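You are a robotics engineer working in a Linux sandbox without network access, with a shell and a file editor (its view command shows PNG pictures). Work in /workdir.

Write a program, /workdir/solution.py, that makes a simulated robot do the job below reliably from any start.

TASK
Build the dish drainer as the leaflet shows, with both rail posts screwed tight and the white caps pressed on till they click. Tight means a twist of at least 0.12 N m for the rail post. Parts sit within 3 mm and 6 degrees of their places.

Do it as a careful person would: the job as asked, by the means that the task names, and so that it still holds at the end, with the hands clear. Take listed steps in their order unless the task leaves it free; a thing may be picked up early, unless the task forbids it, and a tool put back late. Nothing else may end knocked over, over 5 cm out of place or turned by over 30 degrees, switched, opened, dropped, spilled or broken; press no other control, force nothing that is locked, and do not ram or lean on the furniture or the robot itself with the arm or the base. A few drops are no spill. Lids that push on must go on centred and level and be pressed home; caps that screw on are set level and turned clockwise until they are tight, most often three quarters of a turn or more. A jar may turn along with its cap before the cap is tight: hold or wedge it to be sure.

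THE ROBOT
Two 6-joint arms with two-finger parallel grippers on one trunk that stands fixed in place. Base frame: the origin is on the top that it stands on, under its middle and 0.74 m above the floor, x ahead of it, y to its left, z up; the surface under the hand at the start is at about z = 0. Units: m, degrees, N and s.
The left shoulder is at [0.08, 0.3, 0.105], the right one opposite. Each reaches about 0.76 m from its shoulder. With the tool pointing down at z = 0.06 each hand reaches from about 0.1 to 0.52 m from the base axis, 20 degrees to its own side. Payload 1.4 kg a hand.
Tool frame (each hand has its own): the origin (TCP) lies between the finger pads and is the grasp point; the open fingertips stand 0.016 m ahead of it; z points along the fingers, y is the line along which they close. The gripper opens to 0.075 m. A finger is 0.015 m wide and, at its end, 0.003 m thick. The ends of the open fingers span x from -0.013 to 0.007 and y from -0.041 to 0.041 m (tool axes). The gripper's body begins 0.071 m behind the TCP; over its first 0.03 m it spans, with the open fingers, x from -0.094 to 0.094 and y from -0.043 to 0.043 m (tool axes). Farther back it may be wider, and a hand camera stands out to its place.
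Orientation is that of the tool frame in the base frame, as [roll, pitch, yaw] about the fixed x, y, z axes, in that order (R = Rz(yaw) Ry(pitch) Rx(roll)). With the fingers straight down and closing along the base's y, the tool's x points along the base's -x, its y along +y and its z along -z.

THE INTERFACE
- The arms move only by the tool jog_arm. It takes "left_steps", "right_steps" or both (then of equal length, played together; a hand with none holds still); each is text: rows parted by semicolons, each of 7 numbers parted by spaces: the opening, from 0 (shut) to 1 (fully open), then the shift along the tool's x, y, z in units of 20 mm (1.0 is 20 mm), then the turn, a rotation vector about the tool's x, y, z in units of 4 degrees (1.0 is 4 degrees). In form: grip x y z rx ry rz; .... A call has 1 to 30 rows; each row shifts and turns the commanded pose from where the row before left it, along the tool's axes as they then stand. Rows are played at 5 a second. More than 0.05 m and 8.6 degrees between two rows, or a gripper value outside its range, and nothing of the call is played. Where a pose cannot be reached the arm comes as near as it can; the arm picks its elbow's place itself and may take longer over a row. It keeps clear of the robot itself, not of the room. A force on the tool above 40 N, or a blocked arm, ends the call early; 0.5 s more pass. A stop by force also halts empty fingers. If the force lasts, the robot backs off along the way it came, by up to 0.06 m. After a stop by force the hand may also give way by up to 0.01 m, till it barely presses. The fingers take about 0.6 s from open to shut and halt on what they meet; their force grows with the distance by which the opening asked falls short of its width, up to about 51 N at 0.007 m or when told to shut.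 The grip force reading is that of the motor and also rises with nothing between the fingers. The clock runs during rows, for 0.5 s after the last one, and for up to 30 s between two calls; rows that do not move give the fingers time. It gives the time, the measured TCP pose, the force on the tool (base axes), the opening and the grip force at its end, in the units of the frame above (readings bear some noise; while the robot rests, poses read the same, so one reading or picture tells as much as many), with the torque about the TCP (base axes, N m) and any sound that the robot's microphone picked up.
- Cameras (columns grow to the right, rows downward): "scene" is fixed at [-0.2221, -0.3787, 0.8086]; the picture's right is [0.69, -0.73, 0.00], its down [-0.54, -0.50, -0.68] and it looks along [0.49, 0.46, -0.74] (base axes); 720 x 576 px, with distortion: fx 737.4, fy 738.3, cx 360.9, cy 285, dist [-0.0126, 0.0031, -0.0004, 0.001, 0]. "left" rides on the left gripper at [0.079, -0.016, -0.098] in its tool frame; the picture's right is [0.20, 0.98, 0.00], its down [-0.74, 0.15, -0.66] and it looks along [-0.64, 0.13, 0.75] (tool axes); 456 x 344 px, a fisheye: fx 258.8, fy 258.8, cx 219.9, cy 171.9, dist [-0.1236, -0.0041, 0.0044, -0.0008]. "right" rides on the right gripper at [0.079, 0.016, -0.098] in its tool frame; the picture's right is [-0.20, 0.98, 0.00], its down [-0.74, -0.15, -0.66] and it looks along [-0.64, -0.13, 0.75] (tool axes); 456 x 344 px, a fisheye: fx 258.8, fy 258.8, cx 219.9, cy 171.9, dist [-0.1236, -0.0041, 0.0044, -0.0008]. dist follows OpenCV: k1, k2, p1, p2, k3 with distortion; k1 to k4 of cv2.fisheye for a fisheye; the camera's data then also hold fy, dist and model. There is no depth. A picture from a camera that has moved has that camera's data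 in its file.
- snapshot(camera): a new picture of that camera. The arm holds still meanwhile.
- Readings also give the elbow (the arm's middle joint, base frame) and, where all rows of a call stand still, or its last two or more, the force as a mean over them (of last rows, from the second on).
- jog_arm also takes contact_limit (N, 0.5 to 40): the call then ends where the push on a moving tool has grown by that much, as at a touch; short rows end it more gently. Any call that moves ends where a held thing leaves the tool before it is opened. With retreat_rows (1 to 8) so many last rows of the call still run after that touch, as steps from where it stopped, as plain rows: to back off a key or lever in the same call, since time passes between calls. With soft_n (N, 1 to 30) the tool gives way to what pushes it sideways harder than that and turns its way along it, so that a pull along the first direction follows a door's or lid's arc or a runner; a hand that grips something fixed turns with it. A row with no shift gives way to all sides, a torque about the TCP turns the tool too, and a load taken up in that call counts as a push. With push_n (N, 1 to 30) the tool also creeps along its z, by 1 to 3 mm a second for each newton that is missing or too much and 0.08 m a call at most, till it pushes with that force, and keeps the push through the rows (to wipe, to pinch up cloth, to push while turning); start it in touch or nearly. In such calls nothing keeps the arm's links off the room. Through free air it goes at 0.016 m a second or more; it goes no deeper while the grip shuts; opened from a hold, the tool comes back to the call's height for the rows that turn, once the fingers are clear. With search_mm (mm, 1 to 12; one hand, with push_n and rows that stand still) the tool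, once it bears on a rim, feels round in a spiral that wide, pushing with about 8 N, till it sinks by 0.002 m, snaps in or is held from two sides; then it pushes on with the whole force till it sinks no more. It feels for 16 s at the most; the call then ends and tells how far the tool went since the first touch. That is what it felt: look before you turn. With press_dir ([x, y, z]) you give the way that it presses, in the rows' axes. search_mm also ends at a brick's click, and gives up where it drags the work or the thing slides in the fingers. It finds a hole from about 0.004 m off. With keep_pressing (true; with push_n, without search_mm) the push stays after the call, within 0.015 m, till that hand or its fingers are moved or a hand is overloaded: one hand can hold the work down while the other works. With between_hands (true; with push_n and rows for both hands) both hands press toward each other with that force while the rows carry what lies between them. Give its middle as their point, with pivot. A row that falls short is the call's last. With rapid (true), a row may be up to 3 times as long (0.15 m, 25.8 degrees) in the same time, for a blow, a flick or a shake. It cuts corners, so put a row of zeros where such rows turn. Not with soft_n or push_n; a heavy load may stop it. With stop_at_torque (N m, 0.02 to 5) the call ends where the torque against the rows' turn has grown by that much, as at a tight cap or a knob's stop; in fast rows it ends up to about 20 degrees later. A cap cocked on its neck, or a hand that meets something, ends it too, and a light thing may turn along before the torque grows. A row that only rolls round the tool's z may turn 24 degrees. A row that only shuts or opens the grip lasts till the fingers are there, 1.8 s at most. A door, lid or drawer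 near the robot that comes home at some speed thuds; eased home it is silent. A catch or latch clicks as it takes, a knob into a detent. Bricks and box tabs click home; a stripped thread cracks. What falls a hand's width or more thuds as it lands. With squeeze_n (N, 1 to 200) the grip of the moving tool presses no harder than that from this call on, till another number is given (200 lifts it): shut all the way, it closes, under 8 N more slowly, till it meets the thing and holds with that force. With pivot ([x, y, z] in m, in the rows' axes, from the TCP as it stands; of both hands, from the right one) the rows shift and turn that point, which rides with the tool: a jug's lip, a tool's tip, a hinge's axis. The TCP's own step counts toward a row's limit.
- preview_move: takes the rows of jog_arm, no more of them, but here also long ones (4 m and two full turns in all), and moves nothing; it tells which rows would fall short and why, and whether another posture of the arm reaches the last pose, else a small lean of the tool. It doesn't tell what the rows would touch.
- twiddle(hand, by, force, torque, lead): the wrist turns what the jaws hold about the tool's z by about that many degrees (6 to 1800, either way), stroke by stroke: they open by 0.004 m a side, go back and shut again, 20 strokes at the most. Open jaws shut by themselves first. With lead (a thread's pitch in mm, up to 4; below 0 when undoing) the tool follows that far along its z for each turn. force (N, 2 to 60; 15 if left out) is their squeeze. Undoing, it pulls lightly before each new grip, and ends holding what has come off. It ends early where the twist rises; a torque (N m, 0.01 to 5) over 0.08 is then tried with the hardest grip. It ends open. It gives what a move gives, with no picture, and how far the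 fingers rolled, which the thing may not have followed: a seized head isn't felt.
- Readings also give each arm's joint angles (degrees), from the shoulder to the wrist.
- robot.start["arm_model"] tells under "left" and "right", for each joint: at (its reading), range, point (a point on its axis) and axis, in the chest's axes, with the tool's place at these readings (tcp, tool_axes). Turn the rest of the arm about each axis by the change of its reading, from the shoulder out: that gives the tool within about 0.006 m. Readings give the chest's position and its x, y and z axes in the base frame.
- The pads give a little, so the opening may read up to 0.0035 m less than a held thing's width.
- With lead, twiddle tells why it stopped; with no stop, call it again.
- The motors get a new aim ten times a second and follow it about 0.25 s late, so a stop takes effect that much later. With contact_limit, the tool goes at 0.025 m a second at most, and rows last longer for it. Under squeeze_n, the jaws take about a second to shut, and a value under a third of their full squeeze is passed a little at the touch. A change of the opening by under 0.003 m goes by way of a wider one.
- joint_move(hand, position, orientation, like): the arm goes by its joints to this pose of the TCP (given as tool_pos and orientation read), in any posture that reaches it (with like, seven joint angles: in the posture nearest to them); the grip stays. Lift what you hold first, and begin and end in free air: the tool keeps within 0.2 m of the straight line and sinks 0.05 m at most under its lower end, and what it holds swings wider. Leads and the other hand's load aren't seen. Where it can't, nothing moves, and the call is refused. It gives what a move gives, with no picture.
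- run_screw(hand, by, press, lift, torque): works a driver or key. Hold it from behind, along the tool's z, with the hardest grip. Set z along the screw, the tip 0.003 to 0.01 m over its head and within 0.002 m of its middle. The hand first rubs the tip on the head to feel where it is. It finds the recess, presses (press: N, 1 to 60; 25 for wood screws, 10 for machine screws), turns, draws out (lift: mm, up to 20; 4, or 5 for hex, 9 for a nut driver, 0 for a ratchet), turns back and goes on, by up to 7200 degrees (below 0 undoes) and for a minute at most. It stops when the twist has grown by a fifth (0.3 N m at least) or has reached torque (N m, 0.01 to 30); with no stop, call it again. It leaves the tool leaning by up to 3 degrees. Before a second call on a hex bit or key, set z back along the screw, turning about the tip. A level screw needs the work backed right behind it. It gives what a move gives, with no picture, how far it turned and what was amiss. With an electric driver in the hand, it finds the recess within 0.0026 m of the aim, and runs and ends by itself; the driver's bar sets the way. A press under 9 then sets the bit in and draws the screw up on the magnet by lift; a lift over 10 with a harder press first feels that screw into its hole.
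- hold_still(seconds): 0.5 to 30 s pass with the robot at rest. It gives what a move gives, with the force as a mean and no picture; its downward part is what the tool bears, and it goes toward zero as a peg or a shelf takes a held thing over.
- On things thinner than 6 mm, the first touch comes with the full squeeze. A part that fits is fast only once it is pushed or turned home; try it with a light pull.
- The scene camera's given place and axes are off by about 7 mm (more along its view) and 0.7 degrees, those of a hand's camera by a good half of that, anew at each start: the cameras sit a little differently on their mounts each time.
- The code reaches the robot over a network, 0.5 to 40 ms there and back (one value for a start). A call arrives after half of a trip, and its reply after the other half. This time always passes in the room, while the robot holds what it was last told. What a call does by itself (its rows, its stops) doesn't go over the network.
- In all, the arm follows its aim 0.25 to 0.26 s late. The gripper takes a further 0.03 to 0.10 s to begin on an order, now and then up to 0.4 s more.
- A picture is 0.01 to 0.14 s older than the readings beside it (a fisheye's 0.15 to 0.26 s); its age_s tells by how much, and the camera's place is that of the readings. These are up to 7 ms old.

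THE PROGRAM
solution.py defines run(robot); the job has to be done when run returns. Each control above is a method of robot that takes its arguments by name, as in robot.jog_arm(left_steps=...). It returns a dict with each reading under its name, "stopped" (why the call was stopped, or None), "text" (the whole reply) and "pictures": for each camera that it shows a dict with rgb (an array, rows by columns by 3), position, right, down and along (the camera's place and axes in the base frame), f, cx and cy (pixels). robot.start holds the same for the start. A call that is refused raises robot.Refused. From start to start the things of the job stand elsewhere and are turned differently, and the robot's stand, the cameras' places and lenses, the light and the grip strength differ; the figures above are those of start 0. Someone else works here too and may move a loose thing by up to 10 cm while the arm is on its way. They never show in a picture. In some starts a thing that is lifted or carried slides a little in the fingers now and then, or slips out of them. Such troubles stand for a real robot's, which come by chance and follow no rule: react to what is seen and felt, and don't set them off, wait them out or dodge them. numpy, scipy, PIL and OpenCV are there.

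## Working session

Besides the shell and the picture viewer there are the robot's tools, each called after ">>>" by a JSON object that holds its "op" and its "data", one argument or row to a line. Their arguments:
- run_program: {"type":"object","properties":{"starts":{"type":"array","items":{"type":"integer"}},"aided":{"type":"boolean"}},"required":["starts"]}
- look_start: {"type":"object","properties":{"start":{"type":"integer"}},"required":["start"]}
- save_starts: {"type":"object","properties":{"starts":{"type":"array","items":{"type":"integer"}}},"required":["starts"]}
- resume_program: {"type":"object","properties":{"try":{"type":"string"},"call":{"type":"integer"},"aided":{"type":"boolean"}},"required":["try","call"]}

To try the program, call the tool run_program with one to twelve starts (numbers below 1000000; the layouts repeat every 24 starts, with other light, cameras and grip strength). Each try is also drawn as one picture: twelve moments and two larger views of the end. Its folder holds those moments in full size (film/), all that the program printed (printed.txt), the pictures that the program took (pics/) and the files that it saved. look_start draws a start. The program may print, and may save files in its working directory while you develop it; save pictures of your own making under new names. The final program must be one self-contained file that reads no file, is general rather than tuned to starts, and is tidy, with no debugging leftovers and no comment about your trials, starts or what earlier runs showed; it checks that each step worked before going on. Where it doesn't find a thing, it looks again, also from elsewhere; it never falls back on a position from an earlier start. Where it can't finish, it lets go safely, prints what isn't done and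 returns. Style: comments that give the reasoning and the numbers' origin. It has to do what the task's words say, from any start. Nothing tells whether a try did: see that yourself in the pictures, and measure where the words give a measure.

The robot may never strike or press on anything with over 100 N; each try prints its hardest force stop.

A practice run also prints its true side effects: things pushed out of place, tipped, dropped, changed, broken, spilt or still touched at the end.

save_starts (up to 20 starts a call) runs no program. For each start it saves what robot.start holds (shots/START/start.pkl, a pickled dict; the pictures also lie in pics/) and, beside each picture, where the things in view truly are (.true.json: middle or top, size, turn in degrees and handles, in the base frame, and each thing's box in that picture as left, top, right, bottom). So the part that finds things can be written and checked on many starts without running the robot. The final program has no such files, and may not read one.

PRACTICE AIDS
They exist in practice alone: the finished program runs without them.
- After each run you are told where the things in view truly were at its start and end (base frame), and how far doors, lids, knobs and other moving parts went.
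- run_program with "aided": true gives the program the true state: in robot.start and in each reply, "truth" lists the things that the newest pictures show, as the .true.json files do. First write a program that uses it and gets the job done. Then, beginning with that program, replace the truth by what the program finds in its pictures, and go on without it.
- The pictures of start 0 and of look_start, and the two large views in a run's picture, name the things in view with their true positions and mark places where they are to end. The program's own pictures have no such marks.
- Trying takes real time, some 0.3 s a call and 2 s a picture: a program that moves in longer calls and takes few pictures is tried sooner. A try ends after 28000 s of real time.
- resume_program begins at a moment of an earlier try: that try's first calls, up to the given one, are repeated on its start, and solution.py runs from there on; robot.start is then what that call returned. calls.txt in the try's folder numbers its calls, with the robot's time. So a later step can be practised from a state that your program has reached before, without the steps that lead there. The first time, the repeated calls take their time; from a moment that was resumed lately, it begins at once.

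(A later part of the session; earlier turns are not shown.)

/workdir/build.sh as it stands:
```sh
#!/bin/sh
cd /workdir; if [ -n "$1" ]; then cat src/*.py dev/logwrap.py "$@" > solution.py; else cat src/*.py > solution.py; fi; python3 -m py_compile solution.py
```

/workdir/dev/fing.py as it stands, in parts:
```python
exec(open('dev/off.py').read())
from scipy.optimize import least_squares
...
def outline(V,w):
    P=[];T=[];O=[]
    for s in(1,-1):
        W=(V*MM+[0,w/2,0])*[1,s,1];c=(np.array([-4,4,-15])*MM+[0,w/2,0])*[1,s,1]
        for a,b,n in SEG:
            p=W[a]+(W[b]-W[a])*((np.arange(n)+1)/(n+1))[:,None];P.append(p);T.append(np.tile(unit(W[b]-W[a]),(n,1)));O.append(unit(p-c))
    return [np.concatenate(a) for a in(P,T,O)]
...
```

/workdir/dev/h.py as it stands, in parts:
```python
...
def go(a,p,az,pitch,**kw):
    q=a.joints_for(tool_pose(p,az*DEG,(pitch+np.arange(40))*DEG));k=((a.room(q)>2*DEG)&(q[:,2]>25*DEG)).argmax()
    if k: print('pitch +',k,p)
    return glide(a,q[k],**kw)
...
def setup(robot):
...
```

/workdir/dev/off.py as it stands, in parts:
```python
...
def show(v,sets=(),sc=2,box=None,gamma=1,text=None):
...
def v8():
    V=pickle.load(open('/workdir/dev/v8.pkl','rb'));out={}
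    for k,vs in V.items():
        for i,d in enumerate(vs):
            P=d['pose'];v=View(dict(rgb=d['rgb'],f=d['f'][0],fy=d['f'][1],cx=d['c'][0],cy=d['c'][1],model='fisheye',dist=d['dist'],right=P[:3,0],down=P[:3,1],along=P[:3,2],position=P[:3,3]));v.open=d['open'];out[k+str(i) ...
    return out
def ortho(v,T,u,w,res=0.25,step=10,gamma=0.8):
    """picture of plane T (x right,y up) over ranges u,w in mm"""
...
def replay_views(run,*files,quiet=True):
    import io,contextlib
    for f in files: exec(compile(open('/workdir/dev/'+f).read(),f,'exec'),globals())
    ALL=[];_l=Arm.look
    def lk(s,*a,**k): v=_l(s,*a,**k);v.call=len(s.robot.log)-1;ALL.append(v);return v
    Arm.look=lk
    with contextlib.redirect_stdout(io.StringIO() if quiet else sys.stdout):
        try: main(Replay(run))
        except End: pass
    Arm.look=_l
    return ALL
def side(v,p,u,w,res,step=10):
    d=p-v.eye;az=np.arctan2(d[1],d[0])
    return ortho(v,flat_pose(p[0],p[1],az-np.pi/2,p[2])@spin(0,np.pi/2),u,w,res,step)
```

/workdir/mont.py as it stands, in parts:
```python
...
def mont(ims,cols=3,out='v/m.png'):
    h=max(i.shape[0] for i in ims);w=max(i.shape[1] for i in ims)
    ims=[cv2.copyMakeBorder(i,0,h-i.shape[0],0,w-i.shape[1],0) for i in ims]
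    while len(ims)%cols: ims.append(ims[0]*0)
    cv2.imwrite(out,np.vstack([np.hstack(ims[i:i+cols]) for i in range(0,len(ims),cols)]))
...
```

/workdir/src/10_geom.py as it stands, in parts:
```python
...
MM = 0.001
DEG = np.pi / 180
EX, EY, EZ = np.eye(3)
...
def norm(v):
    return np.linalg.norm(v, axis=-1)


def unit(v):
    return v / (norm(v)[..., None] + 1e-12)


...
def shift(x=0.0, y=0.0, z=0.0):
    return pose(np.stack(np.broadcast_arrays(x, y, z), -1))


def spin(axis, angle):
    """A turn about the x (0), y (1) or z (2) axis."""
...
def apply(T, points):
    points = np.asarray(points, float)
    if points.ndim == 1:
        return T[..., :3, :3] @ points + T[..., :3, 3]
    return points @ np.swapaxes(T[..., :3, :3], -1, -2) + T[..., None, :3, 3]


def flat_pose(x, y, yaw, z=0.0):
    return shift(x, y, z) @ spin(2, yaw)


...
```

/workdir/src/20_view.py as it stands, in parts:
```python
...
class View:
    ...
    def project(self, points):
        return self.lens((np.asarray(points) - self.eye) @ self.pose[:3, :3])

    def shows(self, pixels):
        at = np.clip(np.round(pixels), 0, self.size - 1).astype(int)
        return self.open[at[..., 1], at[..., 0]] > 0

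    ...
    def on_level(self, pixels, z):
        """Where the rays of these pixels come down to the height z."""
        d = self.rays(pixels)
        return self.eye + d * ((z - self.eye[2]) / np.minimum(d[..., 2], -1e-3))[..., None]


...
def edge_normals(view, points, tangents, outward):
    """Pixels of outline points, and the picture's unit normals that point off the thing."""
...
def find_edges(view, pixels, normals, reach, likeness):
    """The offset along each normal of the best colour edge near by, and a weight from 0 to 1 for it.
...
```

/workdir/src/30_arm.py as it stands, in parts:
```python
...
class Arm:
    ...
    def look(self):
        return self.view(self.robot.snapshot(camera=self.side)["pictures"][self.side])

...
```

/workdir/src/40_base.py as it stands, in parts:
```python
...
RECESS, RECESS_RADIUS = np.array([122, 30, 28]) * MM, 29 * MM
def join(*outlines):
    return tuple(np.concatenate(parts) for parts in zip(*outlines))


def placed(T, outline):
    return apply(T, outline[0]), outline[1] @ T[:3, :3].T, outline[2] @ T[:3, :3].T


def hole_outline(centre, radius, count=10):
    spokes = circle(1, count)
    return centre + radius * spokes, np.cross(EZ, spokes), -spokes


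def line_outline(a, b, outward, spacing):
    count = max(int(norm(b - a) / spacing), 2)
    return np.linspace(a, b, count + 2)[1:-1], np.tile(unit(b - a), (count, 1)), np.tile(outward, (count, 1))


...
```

View /workdir/v/m.png

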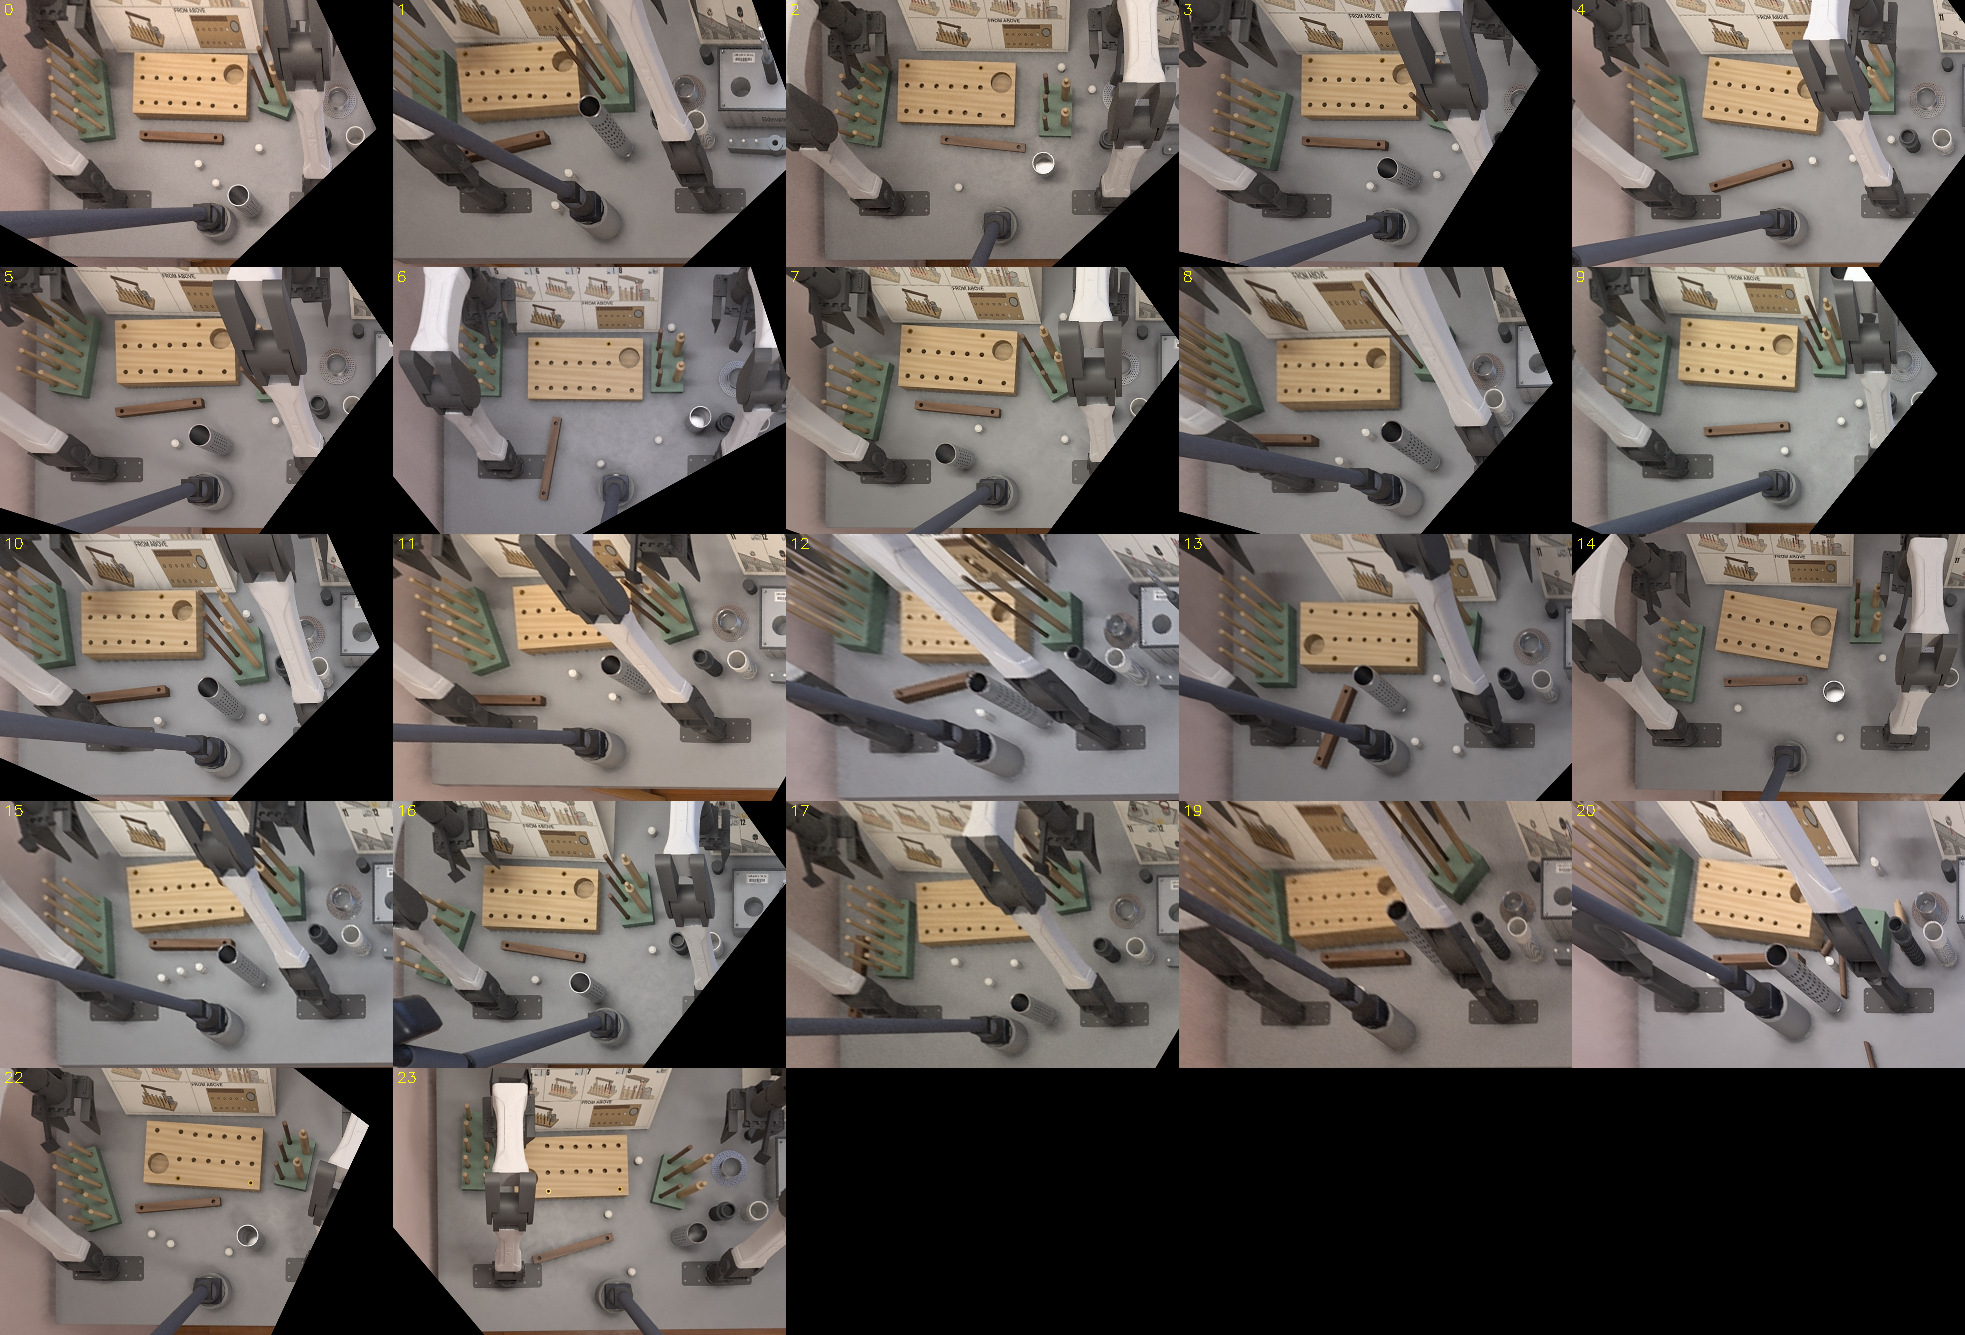

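```bash
cd /workdir; cat > dev/e7.py <<'E'
def main(robot):
    L,R,cal=setup(robot)
    go(R,(.3,-.03,.24),70,40,still=0,opening=.075)
    def shot():
        v=R.look();v.other=L.tool;v.oq=L.q
    go(L,(.3,.2,.17),0,30,opening=.012);go(R,(.26,0.02,.25),90,48);shot()
    go(L,(.26,.14,.17),-90,15,opening=.012);shot()
    go(L,(.26,.1,.19),-90,80,opening=.012);shot()
    go(L,(.26,.1,.19),-90,80,opening=.075);shot()
    go(L,(.3,.25,.08),0,20,opening=.04) if 0 else go(L,(.3,.25,.14),0,20,opening=.04);go(R,(.16,-.02,.25),90,45);shot()
    go(L,(.25,.25,.2),-10,20);go(R,(.2,-.1,.22),140,40);shot()
    go(L,(.2,.2,.22),-25,40);L.look()
E
./build.sh dev/h.py dev/e7.py
```

```text
(no output)
```

>>> {"op": "run_program", "data": {
  "starts": [0],
  "aided": true
}}

```text
start 0: the program crashed; ended at 61 s after 44 calls; force stops 0; side effects: none; picture: runs/015_start0/film.png
truly, at the start (base frame, m): drainer base middle [0.385, 0.076, 0.014], turned -91.0 degrees; plate peg middle [0.253, 0.38, 0.054], turned -83.0 degrees; plate peg middle [0.298, 0.385, 0.054], turned -83.0 degrees; plate peg middle [0.343, 0.391, 0.054], turned -83.0 degrees; plate peg middle [0.387, 0.397, 0.054], turned -83.0 degrees; plate peg middle [0.432, 0.403, 0.054], turned -83.0 degrees; plate peg middle [0.26, 0.326, 0.054], turned -83.0 degrees; plate peg middle [0.305, 0.332, 0.054], turned -83.0 degrees; plate peg middle [0.349, 0.338, 0.054], turned -83.0 degrees; plate peg middle [0.394, 0.343, 0.054], turned -83.0 degrees; plate peg middle [0.439, 0.349, 0.054], turned -83.0 degrees; glass peg middle [0.34, -0.137, 0.074], turned -110.0 degrees; glass peg middle [0.387, -0.154, 0.074], turned -110.0 degrees; glass peg middle [0.434, -0.171, 0.074],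 turned -110.0 degrees; cloth rail middle [0.245, 0.108, 0.008], turned -92.0 degrees; cutlery cup middle [0.045, -0.093, 0.05], turned 99.0 degrees
truly, at the end (base frame, m): drainer base middle [0.385, 0.076, 0.014], turned -91.0 degrees; plate peg middle [0.253, 0.38, 0.054], turned -83.0 degrees; plate peg middle [0.298, 0.385, 0.054], turned -83.0 degrees; plate peg middle [0.343, 0.391, 0.054], turned -83.0 degrees; plate peg middle [0.387, 0.397, 0.054], turned -83.0 degrees; plate peg middle [0.432, 0.403, 0.054], turned -83.0 degrees; plate peg middle [0.26, 0.326, 0.054], turned -83.0 degrees; plate peg middle [0.305, 0.332, 0.054], turned -83.0 degrees; plate peg middle [0.349, 0.338, 0.054], turned -83.0 degrees; plate peg middle [0.394, 0.343, 0.054], turned -83.0 degrees; plate peg middle [0.439, 0.349, 0.054], turned -83.0 degrees; glass peg middle [0.34, -0.137, 0.074], turned -110.0 degrees; glass peg middle [0.387, -0.154, 0.074], turned -110.0 degrees; glass peg middle [0.434, -0.171, 0.074], turned -110.0 degrees; cloth rail middle [0.245, 0.108, 0.008], turned -92.0 degrees; cutlery cup middle [0.045, -0.093, 0.05], turned 99.0 degrees
Traceback (most recent call last):
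  File "solution.py", line 649, in run
    try: main(Logged(robot, load_log('/workdir/runs/' + RESUME[0])[:RESUME[1] + 1] if RESUME else ()))
         ~~~~^^^^^^^^^^^^^^^^^^^^^^^^^^^^^^^^^^^^^^^^^^^^^^^^^^^^^^^^^^^^^^^^^^^^^^^^^^^^^^^^^^^^^^^^^
  File "solution.py", line 731, in main
    go(L,(.25,.25,.2),-10,20);go(R,(.2,-.1,.22),140,40);shot()
                              ~~^^^^^^^^^^^^^^^^^^^^^^^
  File "solution.py", line 661, in go
    return glide(a,q[k],**kw)
  File "solution.py", line 656, in glide
    assert a.room(q)>0,(q/DEG)
           ^^^^^^^^^^^
AssertionError: [ 36.9    2.15  83.48 107.3   37.42 104.54]
```

```bash
cd /workdir; tail -8 runs/015*/out.txt; cat > /tmp/a.py <<'E'
exec(open('dev/off.py').read())
A=replay_views(15,'h.py','e7.py')[11:]
pickle.dump([(v.rgb,v.pose,getattr(v,'other',None),getattr(v,'oq',None)) for v in A],open('/tmp/A.pkl','wb'))
ims=[ortho(A[0],A[0].other@spin(0,np.pi/2),(-160,120),(-260,30),.5,20,.5),ortho(A[1],A[1].other@shift(x=-.044)@spin(2,np.pi/2)@spin(0,np.pi/2),(-100,100),(-260,30),.5,20,.5),
 ortho(A[2],A[2].other@shift(z=-.075),(-130,110),(-100,100),.5,20,.5),ortho(A[3],A[3].other@shift(z=-.075),(-130,110),(-100,100),.5,20,.5)]+[show(v,sc=1.2,gamma=.7) for v in A[4:6]]
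mont(ims,3)
E
python3 /tmp/a.py
```

```text
                              ~~^^^^^^^^^^^^^^^^^^^^^^^
  File "solution.py", line 661, in go
    return glide(a,q[k],**kw)
  File "solution.py", line 656, in glide
    assert a.room(q)>0,(q/DEG)
           ^^^^^^^^^^^
AssertionError: [ 36.9    2.15  83.48 107.3   37.42 104.54]
real 72 cpu 2Traceback (most recent call last):
  File "/tmp/a.py", line 2, in <module>
    A=replay_views(15,'h.py','e7.py')[11:]
      ~~~~~~~~~~~~^^^^^^^^^^^^^^^^^^^
  File "<string>", line 52, in replay_views
  File "e7.py", line 11, in main
  File "h.py", line 10, in go
  File "h.py", line 5, in glide
    ortho(A[2],A[2].other@shift(z=-.075),(-130,110),(-100,100),.5,20,.5),ortho(A[3],A[3].other@shift(z=-.075),(-130,110),(-100,100),.5,20,.5)]+[show(v,sc=1.2,gamma=.7) for v in A[4:6]]
              ^^^^^^^^^^^
AssertionError: [ 36.9    2.15  83.48 107.3   37.42 104.54]
```

View /workdir/v/m.png

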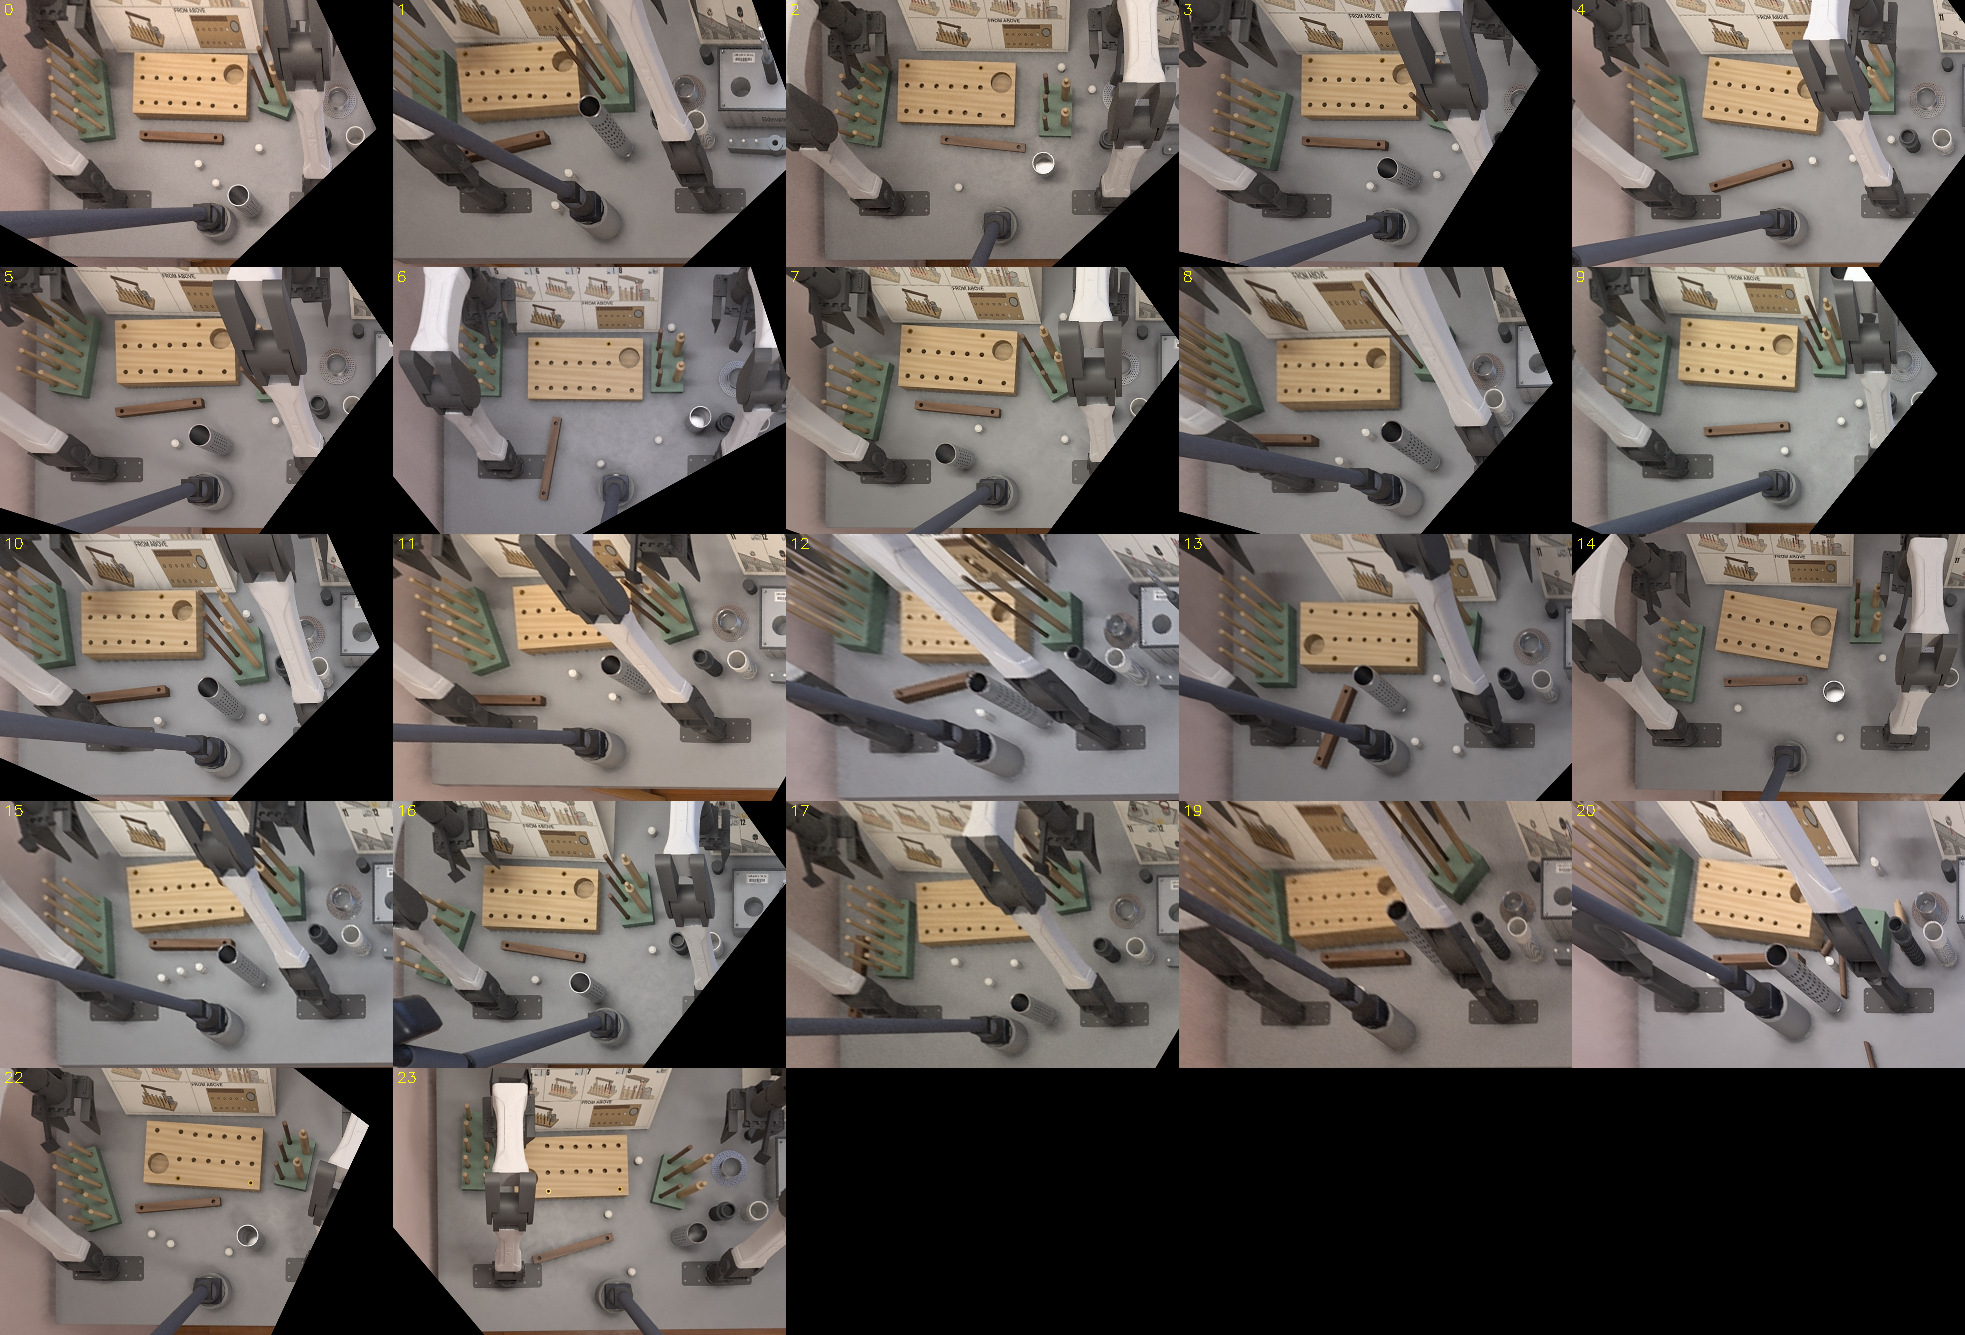

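```bash
cd /workdir; sed -i 's/        except End: pass/        except (End,AssertionError): pass/' dev/off.py; python3 /tmp/a.py && echo ok
```

```text
ok
```

View /workdir/v/m.png

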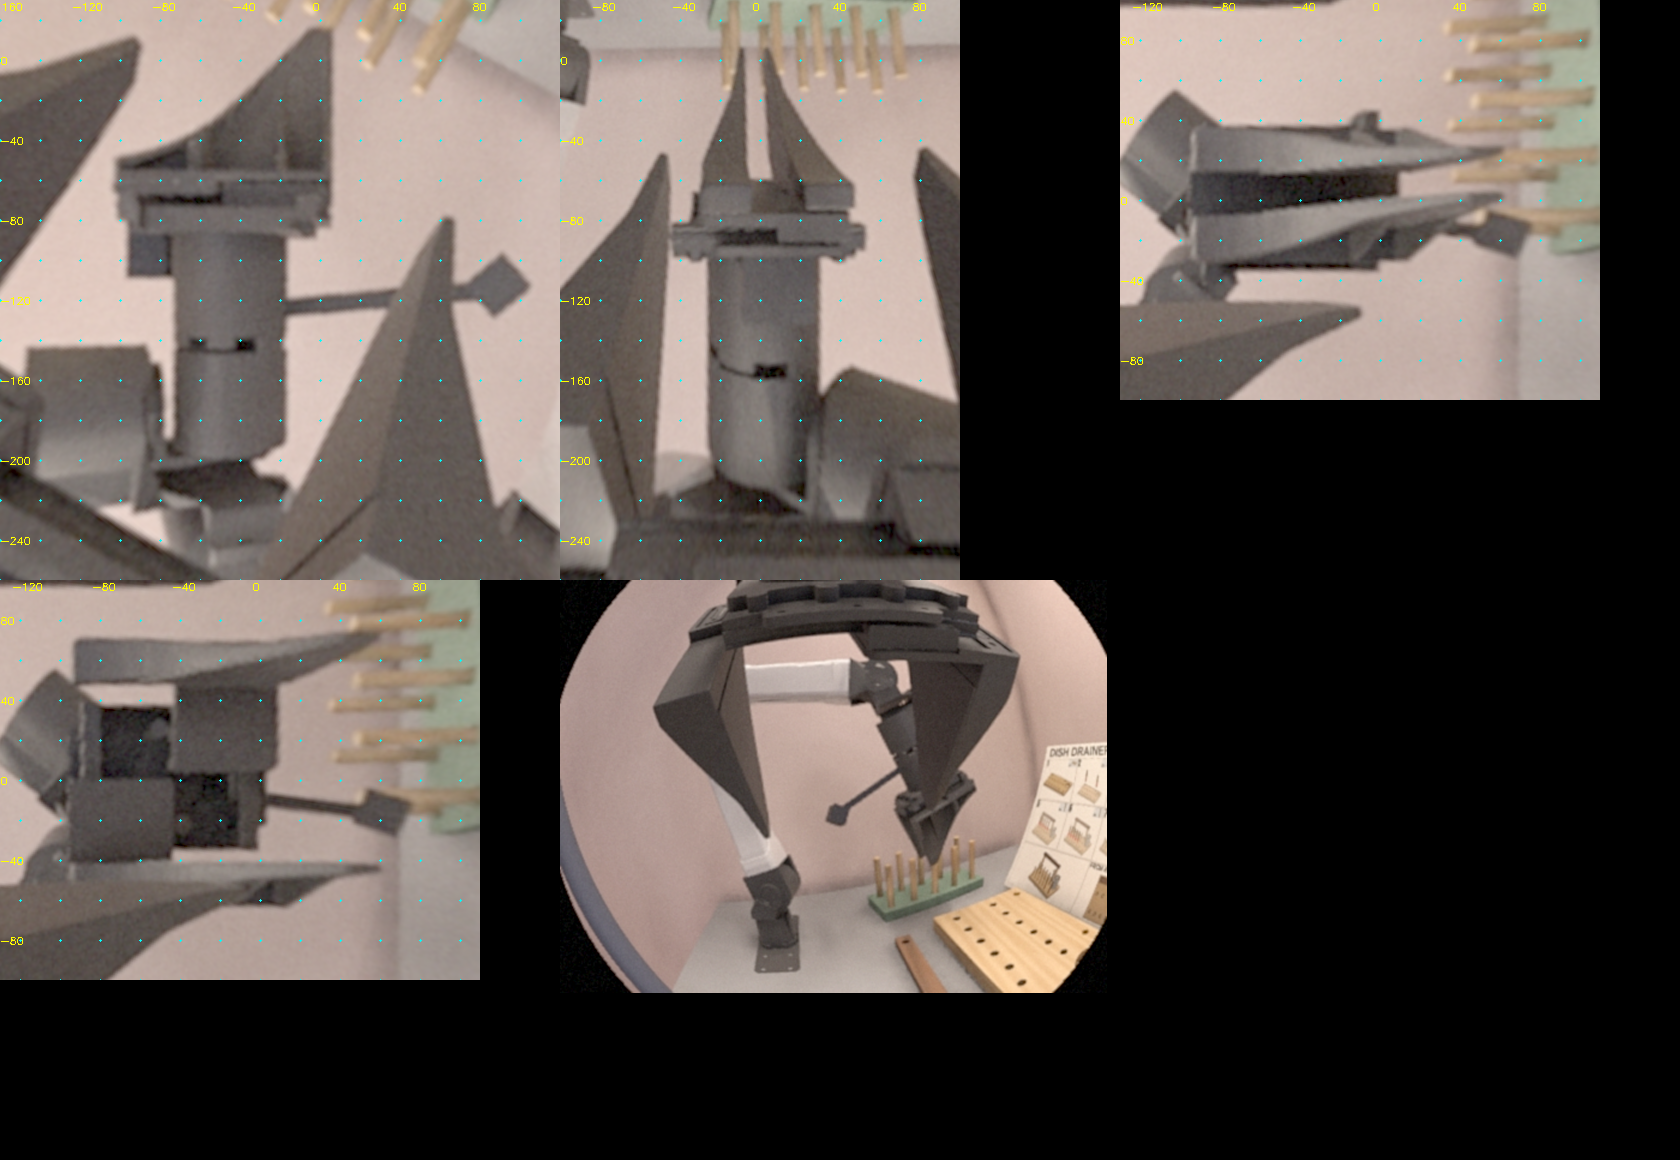

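```bash
cd /workdir; cat > /tmp/a.py <<'E'
exec(open('dev/off.py').read())
V=v8()
ims=[ortho(V['cup0'],spin(0,np.pi/2),(-120,100),(-20,220),.5,20,.6)]
ims+=[side(V['cup1'],np.array([.045,-.093,0]),(-50,50),(-30,130),.33)]
ims+=[ortho(V[k],flat_pose(.48,.04,-np.pi/2)@spin(0,(90-a)*DEG),(-260,260),(-40,360),1,20) for a in(20,) for k in('board0','board6','rh0')]
ims+=[np.hstack([side(V[k],v.on_level(np.array(p),.021)*[1,1,0],(-18,18),(-15,40),.12,5) for k,v,p in(('cap2',V['cap2'],(455-(1662-1300)/1.4,343-283/1.4)),('cap1',V['cap1'],(455-(761-650)/1.4,343-294/1.4)))])]
mont(ims,3)
E
python3 /tmp/a.py
```

```text
(no output)
```

View /workdir/v/m.png

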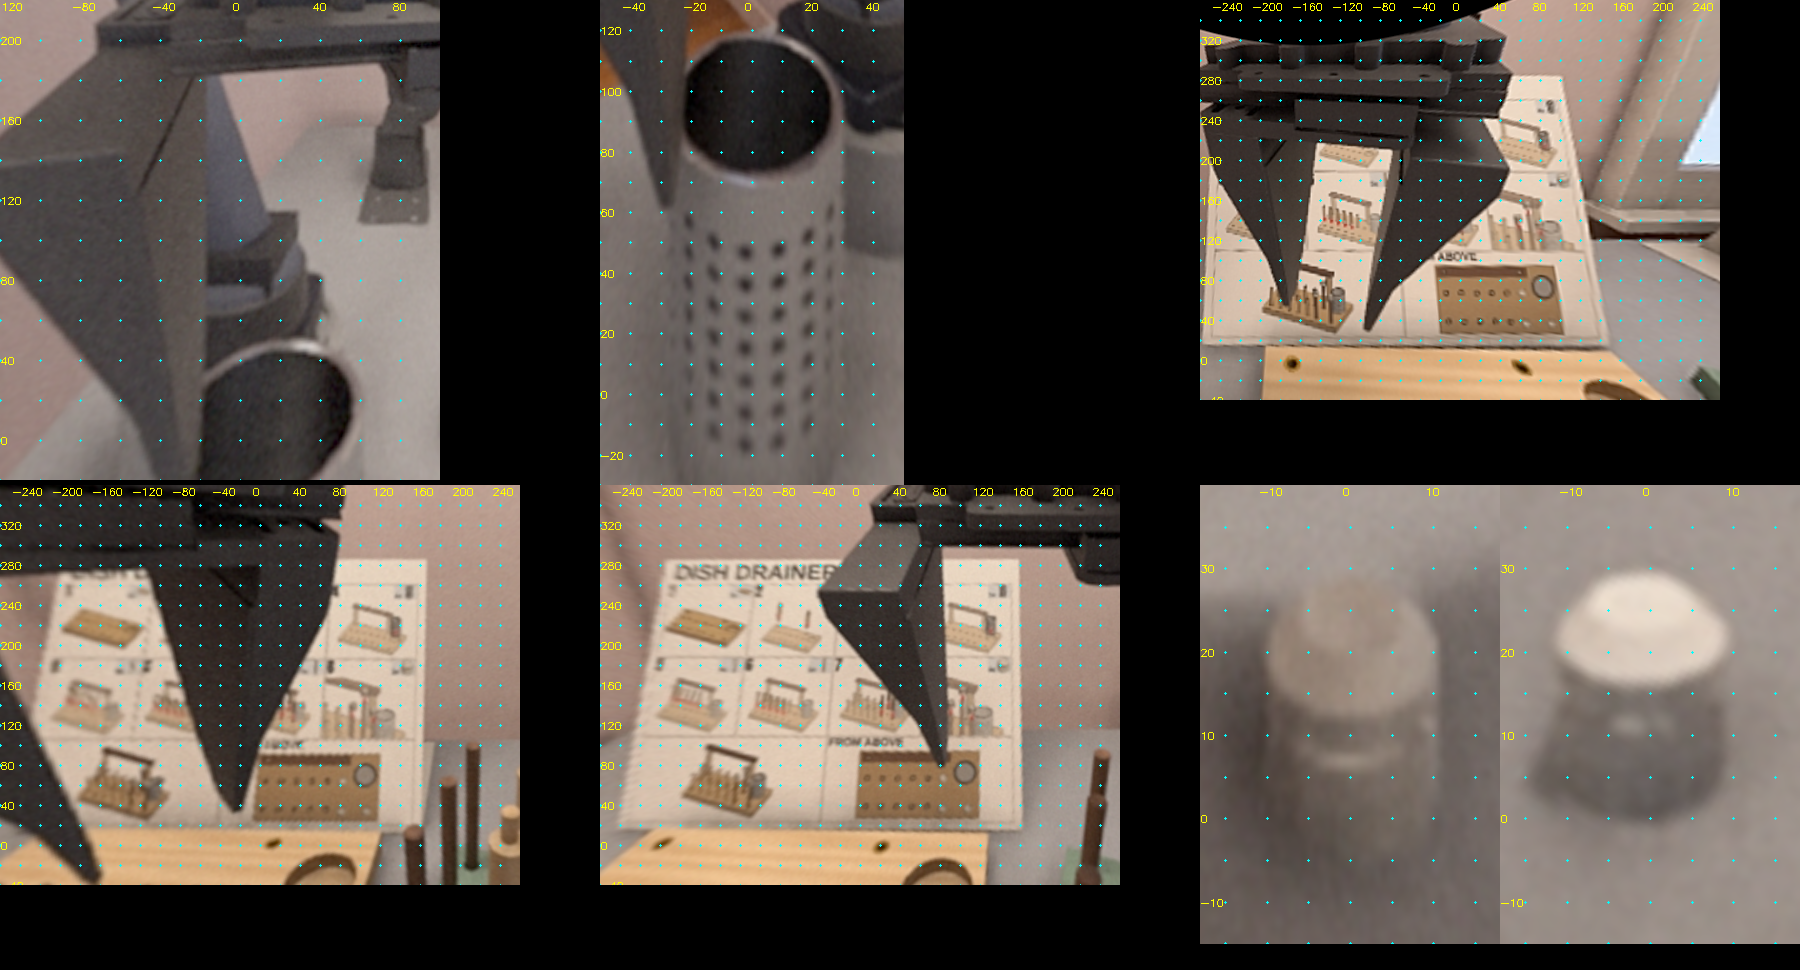

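```bash
cd /workdir; cat > /tmp/a.py <<'E'
exec(open('dev/off.py').read())
V=v8()
from scipy.optimize import least_squares
# joint fits of dimensions over several views
def joint(views,outline,x0,reaches=(8,5,3,2,1.5,1.5)):
    x=np.array(x0,float)
    for reach in reaches:
        D=[]
        for v in views:
            o=outline(v,x);px,n=edge_normals(v,*o);off,m=find_edges(v,px,n,reach,None);D.append((px+off[:,None]*n,n,m*v.shows(px)))
        r=least_squares(lambda y:np.concatenate([((v.project(outline(v,y)[0])-e)*n).sum(1)*m for v,(e,n,m) in zip(views,D)]+[(y-x0)*.01]),x,loss='cauchy',f_scale=reach*.15);x=r.x
    return x
def rect(a,b,n=14):
    c=np.array([(1,1,0),(-1,1,0),(-1,-1,0),(1,-1,0),(1,1,0)])*np.array([a,b,0])/2*MM
    return join(*[line_outline(p,q,np.cross(unit(q-p),EZ),norm(q-p)/(n+.5)) for p,q in zip(c,c[1:])])
leaf=lambda v,x:placed(flat_pose(x[0]*MM,x[1]*MM,x[2]*DEG)@spin(0,(90-x[3])*DEG)@shift(y=x[5]/2*MM),rect(x[4],x[5]))
vs=[V[k] for k in('board0','board6','rh0','board1','board7','lh0','rh1')]
x=joint(vs,leaf,[497,80,-90,30,420,297],(12,8,5,3,2,1.5));print('leaflet',x)
ims=[show(v,[v.project(leaf(v,x)[0])],1) for v in vs[:3]]
h=lambda v,x:placed(flat_pose(x[0]*MM,x[1]*MM,x[2]*DEG,x[3]*MM),rect(x[4],x[5]))
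print(joint([V['rh%d'%i] for i in range(4)],h,[378,-178.5,-20,24,140,88],(3,2,1.5)))
print(joint([V['lh%d'%i] for i in range(3)]+[V['rail1'],V['board0']],h,[346,364.5,7,24,220,88],(3,2,1.5)))
rc=lambda v,x:placed(flat_pose(.385,.076,-91*DEG),hole_outline(np.array([x[0],x[1],28])*MM,x[2]*MM,30))
print(joint([V[k] for k in('rh0','board7','board6','board9','board2')],rc,[122,30,29],(3,2,1.5)))
ims+=[side(V[k],apply(flat_pose(.385,.076,-91*DEG),RECESS+[0,.029,0]),(-30,30),(-40,10),.15,5) for k in('rh0','board2')]
mont(ims,5)
E
python3 /tmp/a.py
```

```text
leaflet [497.98  91.62 -90.59  27.81 422.06 294.33]
[ 379.75 -177.03  -19.99   21.9   139.17   88.93]
[345.53 366.1    7.27  21.91 221.05  89.57]
[122.13  29.71  28.46]
```

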